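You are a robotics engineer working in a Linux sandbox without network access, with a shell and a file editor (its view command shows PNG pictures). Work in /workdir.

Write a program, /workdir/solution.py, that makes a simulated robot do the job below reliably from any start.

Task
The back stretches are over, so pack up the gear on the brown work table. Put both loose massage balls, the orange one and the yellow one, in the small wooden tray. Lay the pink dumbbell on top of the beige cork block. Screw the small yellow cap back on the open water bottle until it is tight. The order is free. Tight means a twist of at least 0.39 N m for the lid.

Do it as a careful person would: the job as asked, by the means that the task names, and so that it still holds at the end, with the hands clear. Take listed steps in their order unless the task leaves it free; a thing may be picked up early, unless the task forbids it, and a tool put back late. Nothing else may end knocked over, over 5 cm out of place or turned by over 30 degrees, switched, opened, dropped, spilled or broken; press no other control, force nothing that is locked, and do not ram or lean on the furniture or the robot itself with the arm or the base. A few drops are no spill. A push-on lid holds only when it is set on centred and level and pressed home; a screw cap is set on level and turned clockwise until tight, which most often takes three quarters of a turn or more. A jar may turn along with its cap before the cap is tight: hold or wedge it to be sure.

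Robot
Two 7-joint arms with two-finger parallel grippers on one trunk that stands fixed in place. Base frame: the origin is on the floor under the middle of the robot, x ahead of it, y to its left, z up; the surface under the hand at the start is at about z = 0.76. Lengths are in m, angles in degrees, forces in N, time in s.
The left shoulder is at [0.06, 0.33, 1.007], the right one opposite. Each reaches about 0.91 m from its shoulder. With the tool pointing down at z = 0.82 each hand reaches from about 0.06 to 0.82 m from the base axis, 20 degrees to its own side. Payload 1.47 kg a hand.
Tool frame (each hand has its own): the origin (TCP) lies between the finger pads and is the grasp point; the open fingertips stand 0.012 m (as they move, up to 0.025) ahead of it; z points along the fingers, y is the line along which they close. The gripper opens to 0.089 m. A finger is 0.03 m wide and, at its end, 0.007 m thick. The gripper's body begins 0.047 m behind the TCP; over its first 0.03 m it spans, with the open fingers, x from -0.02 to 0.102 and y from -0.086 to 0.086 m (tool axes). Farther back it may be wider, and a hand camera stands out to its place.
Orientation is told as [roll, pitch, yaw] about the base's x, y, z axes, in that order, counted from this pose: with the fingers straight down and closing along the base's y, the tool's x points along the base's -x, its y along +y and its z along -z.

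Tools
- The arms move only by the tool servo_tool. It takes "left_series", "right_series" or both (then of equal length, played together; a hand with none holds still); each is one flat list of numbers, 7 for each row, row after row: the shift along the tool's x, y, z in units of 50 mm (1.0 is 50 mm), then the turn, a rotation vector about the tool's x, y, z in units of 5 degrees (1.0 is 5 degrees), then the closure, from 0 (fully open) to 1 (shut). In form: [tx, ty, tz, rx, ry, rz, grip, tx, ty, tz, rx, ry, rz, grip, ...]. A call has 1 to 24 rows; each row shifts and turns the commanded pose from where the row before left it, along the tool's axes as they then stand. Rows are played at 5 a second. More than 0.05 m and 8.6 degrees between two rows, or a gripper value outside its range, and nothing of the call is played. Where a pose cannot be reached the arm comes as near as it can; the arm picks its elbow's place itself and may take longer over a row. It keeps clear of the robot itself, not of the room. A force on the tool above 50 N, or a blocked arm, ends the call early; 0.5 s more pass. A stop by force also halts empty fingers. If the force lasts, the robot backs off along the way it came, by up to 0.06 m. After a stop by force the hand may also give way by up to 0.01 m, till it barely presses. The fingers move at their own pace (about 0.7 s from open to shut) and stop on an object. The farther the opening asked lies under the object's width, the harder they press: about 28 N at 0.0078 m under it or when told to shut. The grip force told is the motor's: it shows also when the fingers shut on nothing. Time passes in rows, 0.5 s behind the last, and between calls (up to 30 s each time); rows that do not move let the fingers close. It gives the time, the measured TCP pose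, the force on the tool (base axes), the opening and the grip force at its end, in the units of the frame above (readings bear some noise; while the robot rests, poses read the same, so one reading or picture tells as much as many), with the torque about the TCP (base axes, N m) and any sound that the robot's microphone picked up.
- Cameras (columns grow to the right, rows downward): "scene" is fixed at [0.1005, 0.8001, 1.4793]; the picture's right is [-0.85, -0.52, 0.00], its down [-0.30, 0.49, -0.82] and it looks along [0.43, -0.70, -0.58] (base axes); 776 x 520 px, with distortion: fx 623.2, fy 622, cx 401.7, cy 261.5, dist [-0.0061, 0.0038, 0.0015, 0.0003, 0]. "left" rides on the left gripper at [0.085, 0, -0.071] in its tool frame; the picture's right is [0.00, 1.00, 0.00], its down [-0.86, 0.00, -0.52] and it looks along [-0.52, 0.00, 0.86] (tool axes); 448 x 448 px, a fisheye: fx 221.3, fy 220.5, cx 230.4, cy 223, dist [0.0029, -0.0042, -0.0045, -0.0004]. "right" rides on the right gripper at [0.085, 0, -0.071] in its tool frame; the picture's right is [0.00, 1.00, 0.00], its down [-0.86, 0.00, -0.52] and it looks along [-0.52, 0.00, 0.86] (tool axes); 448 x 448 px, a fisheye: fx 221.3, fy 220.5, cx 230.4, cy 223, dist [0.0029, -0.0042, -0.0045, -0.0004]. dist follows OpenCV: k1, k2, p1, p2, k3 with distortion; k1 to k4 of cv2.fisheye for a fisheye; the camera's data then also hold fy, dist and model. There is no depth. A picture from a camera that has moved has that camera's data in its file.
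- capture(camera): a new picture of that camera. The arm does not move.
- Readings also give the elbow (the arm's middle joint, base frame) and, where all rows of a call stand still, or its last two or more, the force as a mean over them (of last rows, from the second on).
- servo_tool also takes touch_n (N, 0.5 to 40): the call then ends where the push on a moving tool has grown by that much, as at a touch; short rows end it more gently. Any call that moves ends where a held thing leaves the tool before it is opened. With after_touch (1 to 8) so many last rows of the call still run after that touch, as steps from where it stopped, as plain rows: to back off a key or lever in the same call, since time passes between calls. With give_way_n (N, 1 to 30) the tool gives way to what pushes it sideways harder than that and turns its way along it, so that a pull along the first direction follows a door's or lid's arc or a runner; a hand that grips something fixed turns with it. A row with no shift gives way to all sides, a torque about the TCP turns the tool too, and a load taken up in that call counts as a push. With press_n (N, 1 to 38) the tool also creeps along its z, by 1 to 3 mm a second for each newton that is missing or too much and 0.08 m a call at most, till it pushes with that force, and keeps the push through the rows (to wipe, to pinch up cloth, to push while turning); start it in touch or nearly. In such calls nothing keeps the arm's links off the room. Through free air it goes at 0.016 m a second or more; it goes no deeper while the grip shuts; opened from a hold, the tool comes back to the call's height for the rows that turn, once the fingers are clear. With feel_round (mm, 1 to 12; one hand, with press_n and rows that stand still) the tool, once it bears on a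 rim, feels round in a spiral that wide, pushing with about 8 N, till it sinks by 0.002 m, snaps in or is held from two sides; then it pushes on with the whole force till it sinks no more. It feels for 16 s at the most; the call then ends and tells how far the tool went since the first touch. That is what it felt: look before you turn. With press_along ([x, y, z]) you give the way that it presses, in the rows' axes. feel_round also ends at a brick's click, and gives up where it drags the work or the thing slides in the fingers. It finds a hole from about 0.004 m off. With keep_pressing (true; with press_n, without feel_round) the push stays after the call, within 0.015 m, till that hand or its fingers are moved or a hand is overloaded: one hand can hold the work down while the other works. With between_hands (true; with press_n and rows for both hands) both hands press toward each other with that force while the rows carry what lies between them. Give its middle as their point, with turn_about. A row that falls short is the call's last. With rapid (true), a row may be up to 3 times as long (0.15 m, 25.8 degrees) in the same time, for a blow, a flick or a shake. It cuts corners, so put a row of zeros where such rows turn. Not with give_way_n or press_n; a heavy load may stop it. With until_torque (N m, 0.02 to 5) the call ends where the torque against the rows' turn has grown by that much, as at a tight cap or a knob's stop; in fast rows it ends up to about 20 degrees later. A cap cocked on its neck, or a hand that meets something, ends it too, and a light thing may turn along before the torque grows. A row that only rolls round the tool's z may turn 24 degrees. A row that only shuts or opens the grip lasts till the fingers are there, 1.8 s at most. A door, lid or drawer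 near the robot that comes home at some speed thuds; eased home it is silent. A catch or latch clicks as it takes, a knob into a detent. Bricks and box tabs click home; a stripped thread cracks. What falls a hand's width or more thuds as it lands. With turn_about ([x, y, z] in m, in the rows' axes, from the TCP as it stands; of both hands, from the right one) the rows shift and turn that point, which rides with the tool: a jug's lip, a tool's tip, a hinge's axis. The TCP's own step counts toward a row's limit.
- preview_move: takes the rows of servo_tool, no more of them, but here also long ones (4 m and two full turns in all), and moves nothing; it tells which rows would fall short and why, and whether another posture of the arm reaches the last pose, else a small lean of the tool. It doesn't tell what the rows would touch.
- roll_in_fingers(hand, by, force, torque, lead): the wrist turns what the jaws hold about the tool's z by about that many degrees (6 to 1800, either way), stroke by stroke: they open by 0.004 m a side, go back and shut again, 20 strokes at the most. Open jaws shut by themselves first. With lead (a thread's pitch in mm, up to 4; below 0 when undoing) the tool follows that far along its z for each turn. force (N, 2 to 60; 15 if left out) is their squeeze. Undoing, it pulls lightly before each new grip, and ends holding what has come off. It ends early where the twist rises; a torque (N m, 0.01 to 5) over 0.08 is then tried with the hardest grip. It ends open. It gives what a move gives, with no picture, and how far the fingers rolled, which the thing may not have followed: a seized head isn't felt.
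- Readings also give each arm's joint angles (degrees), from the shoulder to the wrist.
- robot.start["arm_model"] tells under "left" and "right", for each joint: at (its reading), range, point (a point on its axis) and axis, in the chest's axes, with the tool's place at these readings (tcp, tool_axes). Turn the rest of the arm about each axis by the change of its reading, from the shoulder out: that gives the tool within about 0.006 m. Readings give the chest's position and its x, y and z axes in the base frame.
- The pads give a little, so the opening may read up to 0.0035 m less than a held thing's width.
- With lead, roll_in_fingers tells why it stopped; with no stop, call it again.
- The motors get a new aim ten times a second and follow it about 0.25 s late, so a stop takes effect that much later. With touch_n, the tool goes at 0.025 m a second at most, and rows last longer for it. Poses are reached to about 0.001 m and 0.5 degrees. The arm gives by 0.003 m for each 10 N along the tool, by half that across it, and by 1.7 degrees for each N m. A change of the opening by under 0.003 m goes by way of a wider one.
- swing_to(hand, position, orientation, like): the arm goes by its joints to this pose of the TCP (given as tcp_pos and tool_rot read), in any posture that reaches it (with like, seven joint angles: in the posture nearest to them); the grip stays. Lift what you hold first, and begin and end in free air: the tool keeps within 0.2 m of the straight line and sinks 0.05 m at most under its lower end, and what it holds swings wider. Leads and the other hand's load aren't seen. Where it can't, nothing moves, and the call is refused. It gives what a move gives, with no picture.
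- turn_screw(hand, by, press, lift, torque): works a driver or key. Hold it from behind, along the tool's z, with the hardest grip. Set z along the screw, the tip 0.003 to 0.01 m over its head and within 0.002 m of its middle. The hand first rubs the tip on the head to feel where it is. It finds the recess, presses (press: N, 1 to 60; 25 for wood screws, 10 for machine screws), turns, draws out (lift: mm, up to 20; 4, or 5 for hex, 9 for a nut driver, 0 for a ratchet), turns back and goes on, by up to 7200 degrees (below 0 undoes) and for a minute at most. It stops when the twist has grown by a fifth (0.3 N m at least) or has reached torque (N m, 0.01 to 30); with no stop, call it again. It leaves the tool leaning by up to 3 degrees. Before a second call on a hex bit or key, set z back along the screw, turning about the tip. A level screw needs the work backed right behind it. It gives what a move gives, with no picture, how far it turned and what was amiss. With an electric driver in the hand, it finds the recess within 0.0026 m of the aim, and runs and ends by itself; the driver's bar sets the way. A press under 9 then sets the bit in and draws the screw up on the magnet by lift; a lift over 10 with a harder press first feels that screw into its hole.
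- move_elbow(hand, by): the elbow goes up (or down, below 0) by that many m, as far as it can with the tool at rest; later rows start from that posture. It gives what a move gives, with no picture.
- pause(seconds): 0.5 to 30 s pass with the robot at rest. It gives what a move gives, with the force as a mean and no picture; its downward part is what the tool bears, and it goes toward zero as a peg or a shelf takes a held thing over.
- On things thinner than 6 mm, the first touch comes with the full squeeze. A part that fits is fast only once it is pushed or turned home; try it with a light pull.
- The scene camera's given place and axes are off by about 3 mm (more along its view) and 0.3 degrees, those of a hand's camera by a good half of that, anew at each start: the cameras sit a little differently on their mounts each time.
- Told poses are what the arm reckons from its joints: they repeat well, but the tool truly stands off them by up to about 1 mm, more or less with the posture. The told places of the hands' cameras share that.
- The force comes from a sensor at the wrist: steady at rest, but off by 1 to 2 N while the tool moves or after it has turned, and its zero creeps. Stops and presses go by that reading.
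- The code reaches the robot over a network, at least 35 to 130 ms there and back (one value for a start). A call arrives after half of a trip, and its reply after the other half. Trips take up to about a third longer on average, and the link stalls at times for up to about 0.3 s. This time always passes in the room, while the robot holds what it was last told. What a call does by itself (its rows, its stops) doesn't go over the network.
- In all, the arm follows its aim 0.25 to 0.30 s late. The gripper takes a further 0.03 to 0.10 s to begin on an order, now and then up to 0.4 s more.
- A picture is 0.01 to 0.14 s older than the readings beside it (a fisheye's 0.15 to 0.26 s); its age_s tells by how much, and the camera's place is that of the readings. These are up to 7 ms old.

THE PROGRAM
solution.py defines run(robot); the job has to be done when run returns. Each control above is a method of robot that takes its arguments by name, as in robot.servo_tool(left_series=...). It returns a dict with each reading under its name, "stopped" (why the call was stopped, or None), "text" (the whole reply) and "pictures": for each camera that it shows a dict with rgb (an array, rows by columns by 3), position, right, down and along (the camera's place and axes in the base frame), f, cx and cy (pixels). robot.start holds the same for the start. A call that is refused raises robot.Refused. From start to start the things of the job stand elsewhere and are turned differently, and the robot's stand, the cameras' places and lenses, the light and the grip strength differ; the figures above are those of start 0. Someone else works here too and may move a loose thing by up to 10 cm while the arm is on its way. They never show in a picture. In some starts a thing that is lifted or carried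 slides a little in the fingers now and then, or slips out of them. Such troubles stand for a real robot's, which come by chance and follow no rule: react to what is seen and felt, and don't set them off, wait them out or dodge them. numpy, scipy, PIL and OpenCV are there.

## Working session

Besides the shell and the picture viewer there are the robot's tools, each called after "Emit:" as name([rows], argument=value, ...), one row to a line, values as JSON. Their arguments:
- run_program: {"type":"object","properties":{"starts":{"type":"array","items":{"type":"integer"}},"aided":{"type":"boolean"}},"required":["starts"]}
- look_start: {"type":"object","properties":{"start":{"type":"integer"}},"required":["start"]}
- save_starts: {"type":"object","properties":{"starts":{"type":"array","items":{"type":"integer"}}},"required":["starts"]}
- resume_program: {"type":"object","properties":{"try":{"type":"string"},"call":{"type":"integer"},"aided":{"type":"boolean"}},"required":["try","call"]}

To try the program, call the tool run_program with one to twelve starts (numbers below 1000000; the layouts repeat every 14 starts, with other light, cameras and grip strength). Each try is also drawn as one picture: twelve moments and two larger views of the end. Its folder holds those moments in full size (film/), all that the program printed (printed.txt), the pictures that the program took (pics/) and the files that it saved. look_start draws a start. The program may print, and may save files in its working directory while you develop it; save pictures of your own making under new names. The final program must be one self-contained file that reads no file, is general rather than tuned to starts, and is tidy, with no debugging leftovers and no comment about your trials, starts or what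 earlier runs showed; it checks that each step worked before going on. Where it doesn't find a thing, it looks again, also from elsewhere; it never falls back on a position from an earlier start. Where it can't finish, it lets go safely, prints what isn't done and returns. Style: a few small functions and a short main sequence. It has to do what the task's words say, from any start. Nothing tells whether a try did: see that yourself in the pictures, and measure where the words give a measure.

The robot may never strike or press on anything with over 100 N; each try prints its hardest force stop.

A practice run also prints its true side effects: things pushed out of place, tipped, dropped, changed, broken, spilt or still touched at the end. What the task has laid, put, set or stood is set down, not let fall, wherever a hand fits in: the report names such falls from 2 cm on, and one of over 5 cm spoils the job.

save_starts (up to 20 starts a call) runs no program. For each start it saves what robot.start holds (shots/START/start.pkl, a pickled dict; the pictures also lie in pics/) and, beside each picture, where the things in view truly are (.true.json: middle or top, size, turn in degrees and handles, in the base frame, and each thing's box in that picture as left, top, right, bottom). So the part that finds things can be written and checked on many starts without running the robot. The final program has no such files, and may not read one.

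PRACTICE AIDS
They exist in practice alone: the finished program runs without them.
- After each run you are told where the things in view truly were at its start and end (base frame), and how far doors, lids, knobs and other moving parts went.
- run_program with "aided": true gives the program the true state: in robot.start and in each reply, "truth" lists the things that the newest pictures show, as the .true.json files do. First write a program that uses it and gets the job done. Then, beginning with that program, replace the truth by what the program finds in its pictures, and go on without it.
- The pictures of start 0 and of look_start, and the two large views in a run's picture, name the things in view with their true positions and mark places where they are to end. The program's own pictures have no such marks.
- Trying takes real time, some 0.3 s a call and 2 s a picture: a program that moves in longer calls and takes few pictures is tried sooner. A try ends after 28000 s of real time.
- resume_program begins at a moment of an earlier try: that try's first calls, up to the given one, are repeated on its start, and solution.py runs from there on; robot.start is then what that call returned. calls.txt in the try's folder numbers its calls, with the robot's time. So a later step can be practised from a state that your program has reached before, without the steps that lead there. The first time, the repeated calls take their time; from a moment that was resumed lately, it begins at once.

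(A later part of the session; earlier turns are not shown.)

View /workdir/runs/033_start308/film.png

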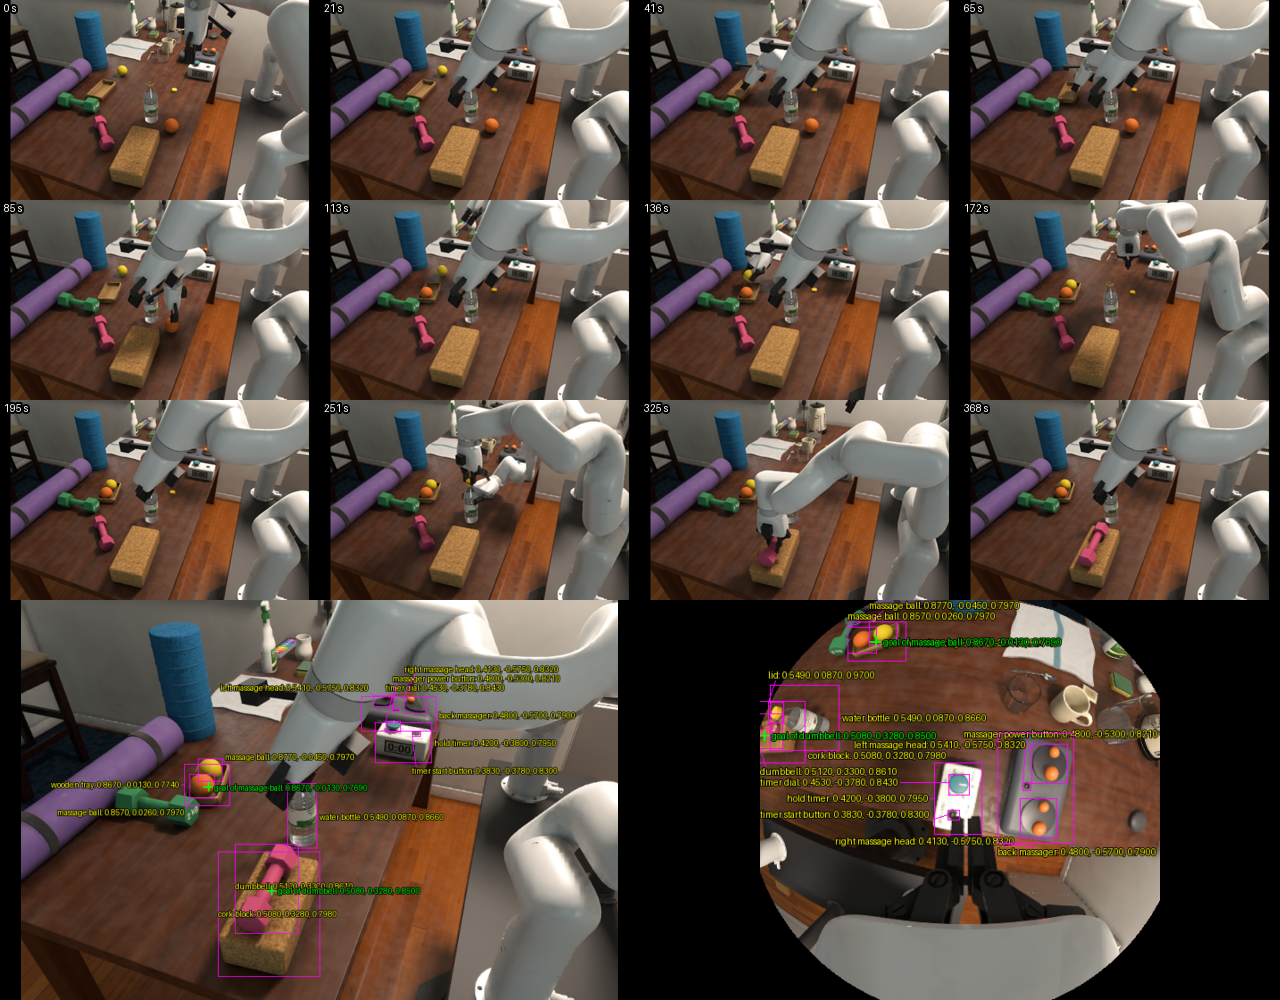

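```bash
cd /workdir && cat src/*.py | cmp - solution.py && echo same && cat runs/033_start308/printed.txt && ls runs/033_start308 && grep -n "open(\|np.load\|imwrite\|truth" solution.py
```

```text
same
Looking again, since the left hand did not arrive: stopped in row 11 (left hand): the held thing left the tool; the commanded pose is now the measured one.
The gear is packed up.
calls.txt
film
film.png
pics
printed.txt
solution.py
```

```bash
cd /workdir && grep -n -i "left the tool" runs/033_start308/calls.txt | cut -c1-400; wc -l runs/033_start308/calls.txt; cut -c1-200 runs/033_start308/calls.txt | sed -n 70,130p; ls runs/033_start308/film runs/033_start308/pics | head -120
```

```text
214 runs/033_start308/calls.txt
70 113.2 s swing_to
71 114.9 s swing_to
72 117.0 s servo_tool
73 119.7 s swing_to
74 121.4 s swing_to
75 122.5 s pause
76 122.5 s capture
77 124.6 s servo_tool
78 125.7 s pause
79 125.7 s capture
80 127.8 s servo_tool
81 129.8 s servo_tool
82 133.3 s servo_tool
83 134.4 s pause
84 134.4 s capture
85 135.9 s servo_tool
86 139.3 s servo_tool
87 140.9 s servo_tool
88 143.1 s servo_tool
89 144.7 s servo_tool
90 145.7 s pause
91 145.8 s capture
92 147.8 s swing_to
93 149.8 s swing_to
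94 154.4 s servo_tool
95 157.1 s swing_to
96 159.5 s swing_to
97 160.6 s pause
98 160.7 s capture
99 162.8 s servo_tool
100 163.8 s pause
101 163.9 s capture
102 165.9 s servo_tool
103 167.3 s servo_tool
104 172.0 s servo_tool
105 173.5 s pause
106 174.6 s pause
107 174.7 s capture
108 175.8 s pause
109 175.8 s capture
110 177.1 s servo_tool
111 179.3 s swing_to
112 180.2 s swing_to
113 182.2 s swing_to
114 183.2 s pause
115 183.3 s capture
116 185.4 s swing_to
117 186.4 s pause
118 186.5 s capture
119 189.2 s swing_to
120 190.3 s pause
121 190.3 s capture
122 193.0 s swing_to
123 194.1 s pause
124 194.2 s capture
125 195.2 s pause
126 195.3 s capture
127 210.1 s servo_tool
128 212.6 s swing_to
129 214.3 s swing_to
130 215.3 s pause
runs/033_start308/film:
00_0s.png
01_21s.png
02_41s.png
03_65s.png
04_85s.png
05_113s.png
06_136s.png
07_172s.png
08_195s.png
09_251s.png
10_325s.png
11_368s.png

runs/033_start308/pics:
000_left.json
000_left.png
000_right.json
000_right.png
000_scene.json
000_scene.png
002_left.json
002_left.png
004_right.json
004_right.png
008_left.json
008_left.png
011_left.json
011_left.png
015_right.json
015_right.png
018_right.json
018_right.png
021_scene.json
021_scene.png
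028_right.json
028_right.png
032_right.json
032_right.png
038_right.json
038_right.png
047_right.json
047_right.png
050_right.json
050_right.png
056_right.json
056_right.png
066_right.json
066_right.png
069_right.json
069_right.png
077_right.json
077_right.png
085_right.json
085_right.png
094_right.json
094_right.png
097_right.json
097_right.png
103_right.json
103_right.png
112_right.json
112_right.png
120_left.json
120_left.png
124_left.json
124_left.png
131_left.json
131_left.png
133_right.json
133_right.png
140_left.json
140_left.png
143_left.json
143_left.png
146_right.json
146_right.png
150_right.json
150_right.png
152_scene.json
152_scene.png
158_left.json
158_left.png
161_left.json
161_left.png
167_left.json
167_left.png
173_left.json
173_left.png
175_right.json
175_right.png
180_left.json
180_left.png
185_right.json
185_right.png
193_right.json
193_right.png
202_left.json
202_left.png
205_left.json
205_left.png
210_left.json
210_left.png
217_left.json
217_left.png
223_right.json
223_right.png
227_right.json
227_right.png
232_right.json
232_right.png
237_left.json
237_left.png
240_left.json
240_left.png
244_right.json
244_right.png
247_right.json
247_right.png
249_scene.json
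```

Emit:
run_program(starts=[312,313])

```text
start 312: the program ran to its end; ended at 229 s after 133 calls; force stops 0; side effects: none; picture: runs/034_start312/film.png
truly, at the start (base frame, m): massage ball middle [0.622, 0.002, 0.791], turned -136.0 degrees; wooden tray middle [0.818, -0.148, 0.774], turned -158.0 degrees; massage ball middle [0.764, -0.329, 0.791], turned 136.0 degrees; dumbbell middle [0.704, 0.256, 0.785], turned -3.0 degrees; cork block middle [0.454, 0.239, 0.798], turned 38.0 degrees; water bottle middle [0.378, 0.02, 0.866], turned -143.0 degrees; timer start button middle [0.383, -0.428, 0.83], slid to -0.0 (shut 0.0, open 0.002); timer dial middle [0.453, -0.428, 0.843], turned to 0.0 degrees (shut 0.0, open 240.0); lid middle [0.52, -0.22, 0.766], turned -90.0 degrees; hold timer middle [0.42, -0.43, 0.795], turned 180.0 degrees
truly, at the end (base frame, m): massage ball middle [0.851, -0.13, 0.797], turned -111.0 degrees; wooden tray middle [0.816, -0.144, 0.774], turned -159.0 degrees; massage ball middle [0.78, -0.157, 0.797], turned 128.0 degrees; dumbbell middle [0.455, 0.242, 0.861], turned -52.0 degrees; cork block middle [0.454, 0.239, 0.798], turned 38.0 degrees; water bottle middle [0.378, 0.02, 0.866], turned -146.0 degrees; timer dial middle [0.453, -0.428, 0.843], turned to 0.0 degrees (shut 0.0, open 240.0); timer start button middle [0.383, -0.428, 0.83], slid to -0.0 (shut 0.0, open 0.002); hold timer middle [0.42, -0.43, 0.795], turned 180.0 degrees; massager power button middle [0.48, -0.58, 0.821], slid to -0.0 (shut 0.0, open 0.002); right massage head middle [0.413, -0.625, 0.832], turned to 0.0 degrees (shut 0.0, open 360.0); left massage head middle [0.541, -0.625, 0.832], turned to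 -0.0 degrees (shut 0.0, open 360.0); lid middle [0.378, 0.02, 0.97], turned -13.0 degrees; back massager middle [0.48, -0.62, 0.79], turned 180.0 degrees
truly, parts that move: timer start button slides from 0 (shut) to 2 (open) mm: -0 at the start, -0 to -0 on the way, -0 at the end; timer dial turns from 0 (shut) to 240 (open) degrees: 0 at the start, 0 to 0 on the way, 0 at the end; right massage head turns from 0 (shut) to 360 (open) degrees: 0 at the start, 0 to 0 on the way, 0 at the end; left massage head turns from 0 (shut) to 360 (open) degrees: -0 at the start, -0 to -0 on the way, -0 at the end; massager power button slides from 0 (shut) to 2 (open) mm: -0 at the start, -0 to -0 on the way, -0 at the end
The gear is packed up.

start 313: the program ran to its end; ended at 235 s after 133 calls; force stops 0; side effects: none; picture: runs/034_start313/film.png
truly, at the start (base frame, m): massage ball middle [0.488, 0.158, 0.791], turned 62.0 degrees; wooden tray middle [0.824, -0.152, 0.774], turned -77.0 degrees; massage ball middle [0.629, -0.074, 0.791], turned -1.0 degrees; dumbbell middle [0.684, 0.179, 0.785], turned -68.0 degrees; cork block middle [0.564, 0.388, 0.798], turned -39.0 degrees; water bottle middle [0.416, 0.026, 0.866], turned 170.0 degrees; timer start button middle [0.383, -0.378, 0.83], slid to -0.0 (shut 0.0, open 0.002); timer dial middle [0.453, -0.378, 0.843], turned to 0.0 degrees (shut 0.0, open 240.0); lid middle [0.52, -0.17, 0.766], turned -90.0 degrees; hold timer middle [0.42, -0.38, 0.795], turned 180.0 degrees
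truly, at the end (base frame, m): massage ball middle [0.817, -0.114, 0.797], turned 0.0 degrees; wooden tray middle [0.824, -0.148, 0.774], turned -76.0 degrees; massage ball middle [0.835, -0.186, 0.797], turned 19.0 degrees; dumbbell middle [0.562, 0.388, 0.861], turned -131.0 degrees; cork block middle [0.564, 0.388, 0.798], turned -39.0 degrees; water bottle middle [0.417, 0.025, 0.866], turned 165.0 degrees; timer dial middle [0.453, -0.378, 0.843], turned to 0.0 degrees (shut 0.0, open 240.0); timer start button middle [0.383, -0.378, 0.83], slid to -0.0 (shut 0.0, open 0.002); hold timer middle [0.42, -0.38, 0.795], turned 180.0 degrees; massager power button middle [0.48, -0.53, 0.821], slid to -0.0 (shut 0.0, open 0.002); right massage head middle [0.413, -0.575, 0.832], turned to 0.0 degrees (shut 0.0, open 360.0); left massage head middle [0.541, -0.575, 0.832], turned to -0.0 degrees (shut 0.0, open 360.0); back massager middle [0.48, -0.57, 0.79], turned 180.0 degrees; lid middle [0.417, 0.025, 0.97], turned -17.0 degrees
truly, parts that move: timer start button slides from 0 (shut) to 2 (open) mm: -0 at the start, -0 to -0 on the way, -0 at the end; timer dial turns from 0 (shut) to 240 (open) degrees: 0 at the start, 0 to 0 on the way, 0 at the end; massager power button slides from 0 (shut) to 2 (open) mm: -0 at the start, -0 to -0 on the way, -0 at the end; right massage head turns from 0 (shut) to 360 (open) degrees: 0 at the start, 0 to 0 on the way, 0 at the end; left massage head turns from 0 (shut) to 360 (open) degrees: -0 at the start, -0 to -0 on the way, -0 at the end
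The gear is packed up.
```

```bash
cd /workdir && sed -n 130,214p runs/033_start308/calls.txt | tr '\n' ';'; echo; ls runs/033_start308/pics/*left.png | tr '\n' ' '
timeout 60 python3 - <<'E'
import glob,cv2,numpy as np
fs=[f for f in sorted(glob.glob('/workdir/runs/033_start308/pics/*left.png')) if int(f.split('/')[-1][:3])>=140]
ims=[]
for f in fs:
    im=cv2.resize(cv2.imread(f),(280,280)); cv2.putText(im,f.split('/')[-1][:3],(5,20),0,0.7,(0,255,255),2); ims.append(im)
while len(ims)%5: ims.append(np.zeros_like(ims[0]))
cv2.imwrite('/workdir/dev/slip308.png',np.vstack([np.hstack(ims[i:i+5]) for i in range(0,len(ims),5)]))
E
```

```text
130 215.3 s pause;131 215.4 s capture;132 218.3 s servo_tool;133 219.3 s pause;134 219.4 s capture;135 221.4 s servo_tool;136 222.7 s servo_tool;137 228.6 s servo_tool;138 229.7 s pause;139 229.7 s capture;140 233.0 s servo_tool;141 235.2 s swing_to;142 238.0 s swing_to;143 239.1 s pause;144 239.2 s capture;145 240.2 s pause;146 240.3 s capture;147 242.6 s servo_tool;148 243.8 s servo_tool;149 245.6 s servo_tool;150 246.6 s pause;151 246.7 s capture;152 251.2 s servo_tool;153 252.8 s servo_tool;154 253.8 s pause;155 253.9 s capture;156 255.6 s servo_tool;157 256.4 s servo_tool;158 290.9 s roll_in_fingers;159 292.4 s servo_tool;160 295.1 s swing_to;161 296.2 s pause;162 296.2 s capture;163 297.5 s servo_tool;164 298.9 s servo_tool;165 301.9 s swing_to;166 303.9 s swing_to;167 306.6 s servo_tool;168 309.3 s swing_to;169 310.3 s pause;170 310.4 s capture;171 312.5 s servo_tool;172 313.5 s pause;173 313.6 s capture;174 315.7 s servo_tool;175 317.1 s servo_tool;176 320.2 s servo_tool;177 321.3 s pause;178 321.4 s capture;179 322.8 s servo_tool;180 325.5 s servo_tool;181 326.7 s servo_tool;182 328.1 s servo_tool;183 329.2 s pause;184 329.2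 s capture;185 331.3 s swing_to;186 333.0 s servo_tool;187 334.9 s swing_to;188 337.3 s swing_to;189 338.4 s pause;190 338.5 s capture;191 342.8 s servo_tool;192 343.9 s pause;193 343.9 s capture;194 346.0 s servo_tool;195 346.9 s servo_tool;196 348.3 s servo_tool;197 349.4 s pause;198 349.4 s capture;199 351.4 s swing_to;200 353.3 s swing_to;201 355.2 s swing_to;202 356.3 s pause;203 356.3 s capture;204 358.2 s swing_to;205 359.3 s pause;206 359.4 s capture;207 362.1 s swing_to;208 363.1 s pause;209 363.2 s capture;210 365.9 s swing_to;211 366.9 s pause;212 367.0 s capture;213 368.1 s pause;214 368.1 s capture;
runs/033_start308/pics/000_left.png runs/033_start308/pics/002_left.png runs/033_start308/pics/008_left.png runs/033_start308/pics/011_left.png runs/033_start308/pics/120_left.png runs/033_start308/pics/124_left.png runs/033_start308/pics/131_left.png runs/033_start308/pics/140_left.png runs/033_start308/pics/143_left.png runs/033_start308/pics/158_left.png runs/033_start308/pics/161_left.png runs/033_start308/pics/167_left.png runs/033_start308/pics/173_left.png runs/033_start308/pics/180_left.png runs/033_start308/pics/202_left.png runs/033_start308/pics/205_left.png runs/033_start308/pics/210_left.png runs/033_start308/pics/217_left.png runs/033_start308/pics/237_left.png runs/033_start308/pics/240_left.png 
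```

View /workdir/dev/slip308.png

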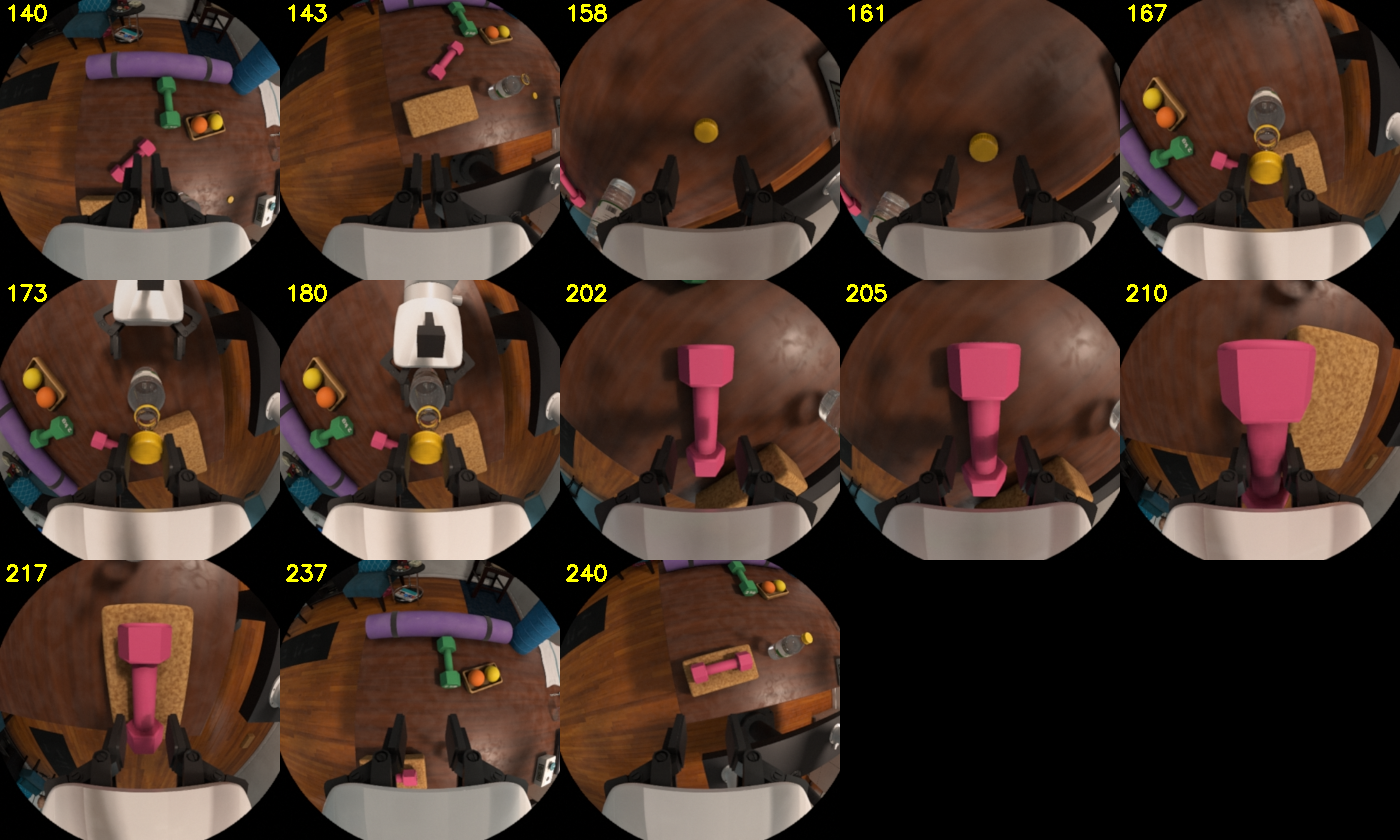

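View /workdir/runs/034_start312/film.png

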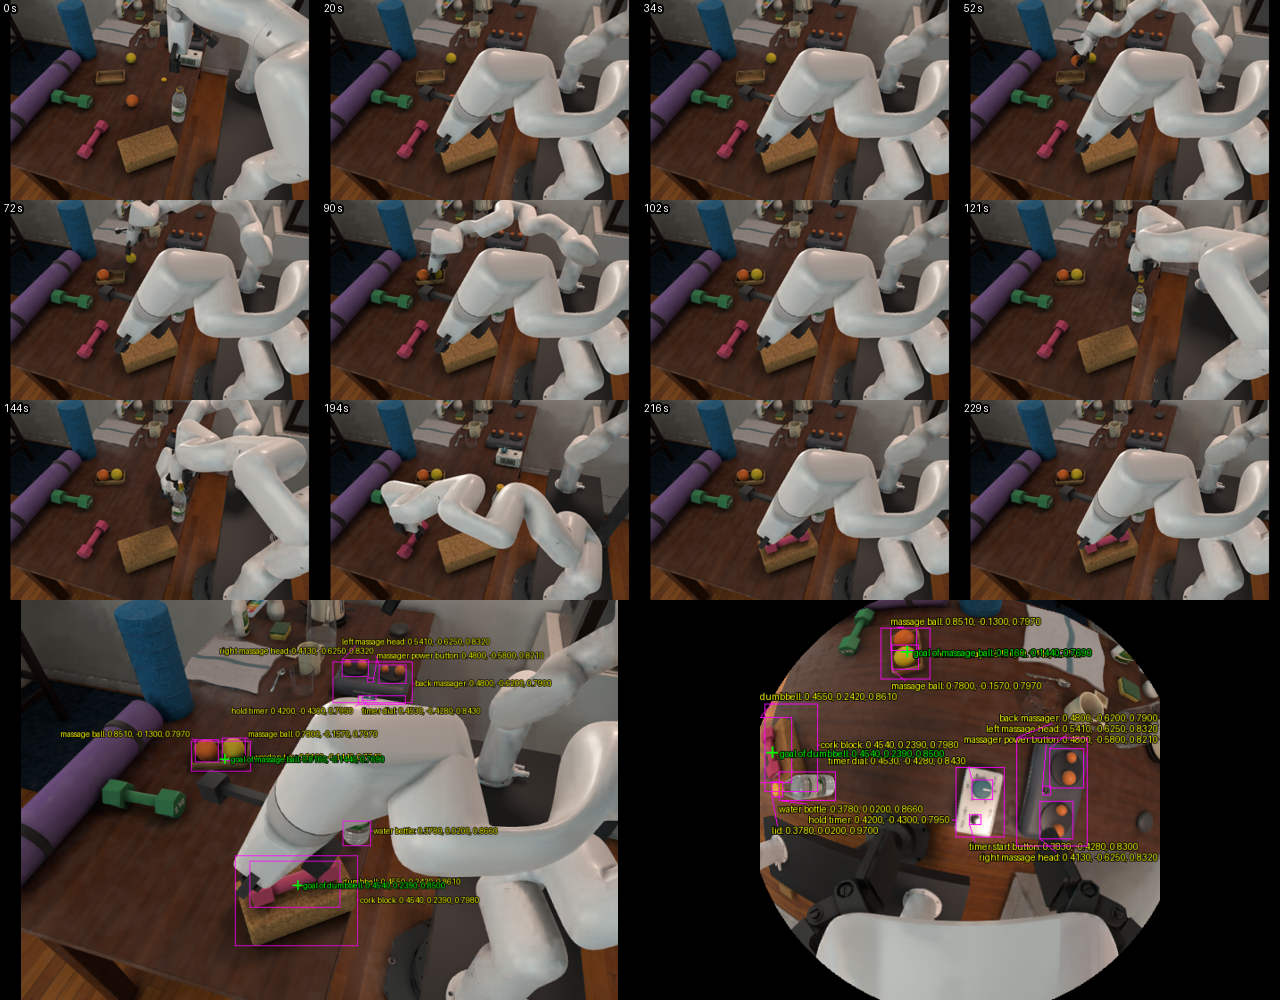

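View /workdir/runs/034_start313/film.png

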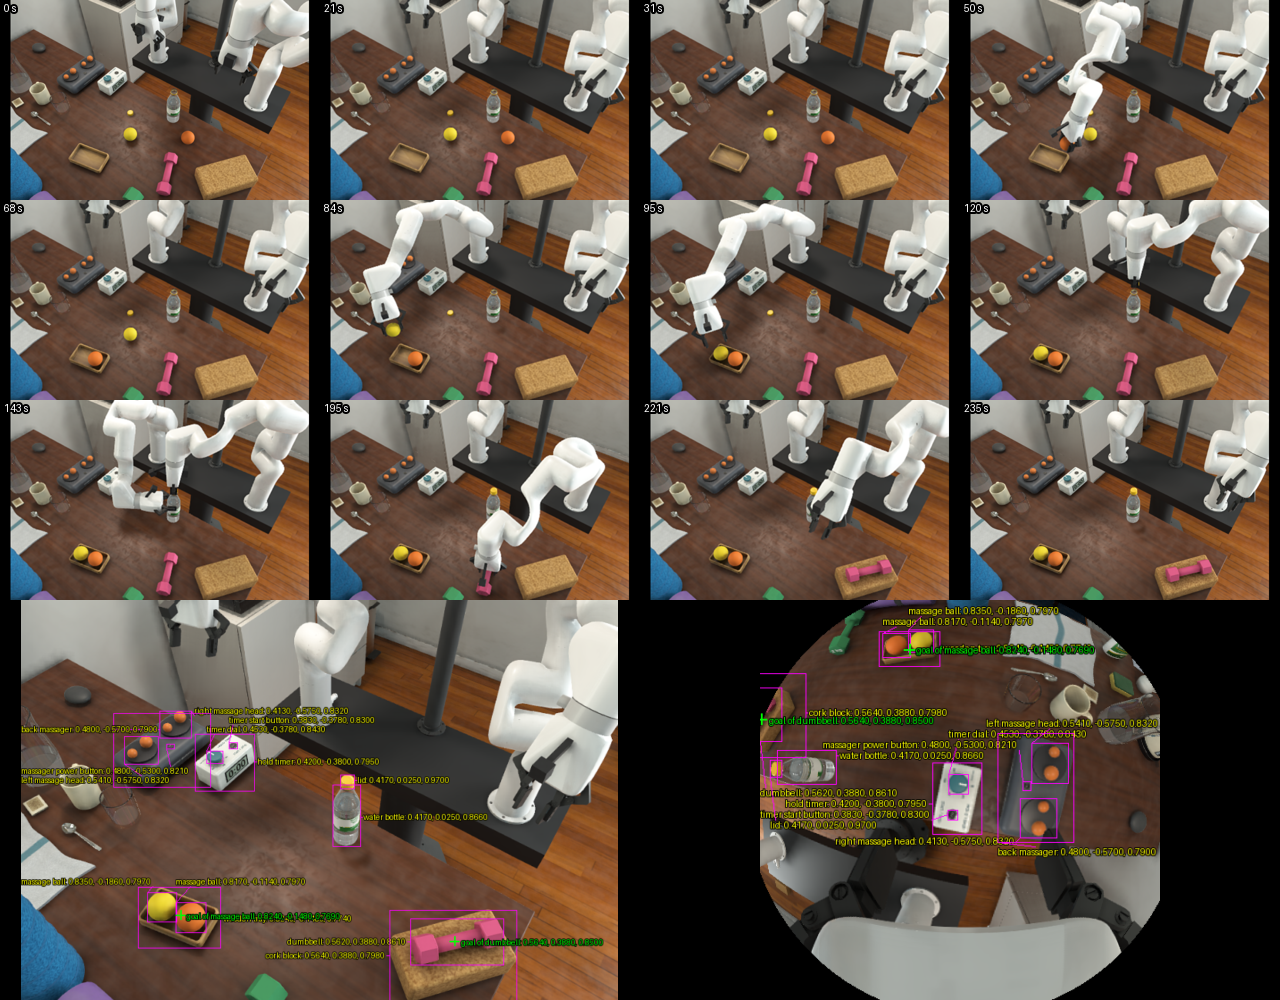

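```bash
cd /workdir && timeout 60 python3 - <<'E'
import cv2,numpy as np
d='/workdir/runs/033_start308/'
ims=[cv2.resize(cv2.imread(d+f'pics/{n}_left.png'),(360,360)) for n in ('120','124','131')]
ims.append(cv2.resize(cv2.imread(d+'film/07_172s.png'),(537,360)))
cv2.imwrite('/workdir/dev/slip308b.png',np.hstack(ims))
E
cmp solution.py runs/034_start313/solution.py && echo unchanged; grep -h . runs/033_start*/printed.txt | cut -c1-110 | sort | uniq -c
```

```text
unchanged
      5 Looking again, since the dumbbell is not where it was.
      1 Looking again, since the left hand did not arrive: stopped in row 11 (left hand): the held thing left the tool
     12 The gear is packed up.
```

View /workdir/dev/slip308b.png

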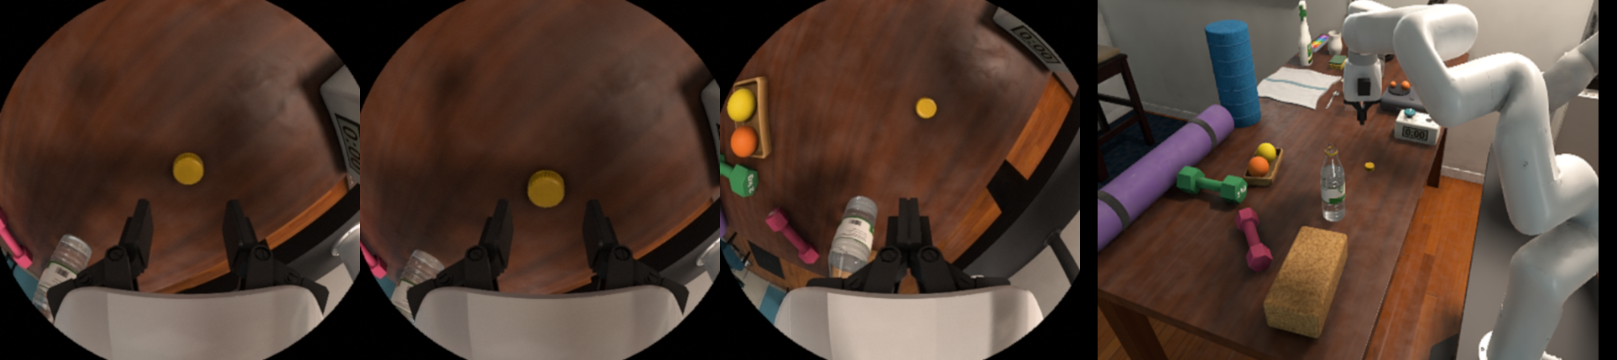

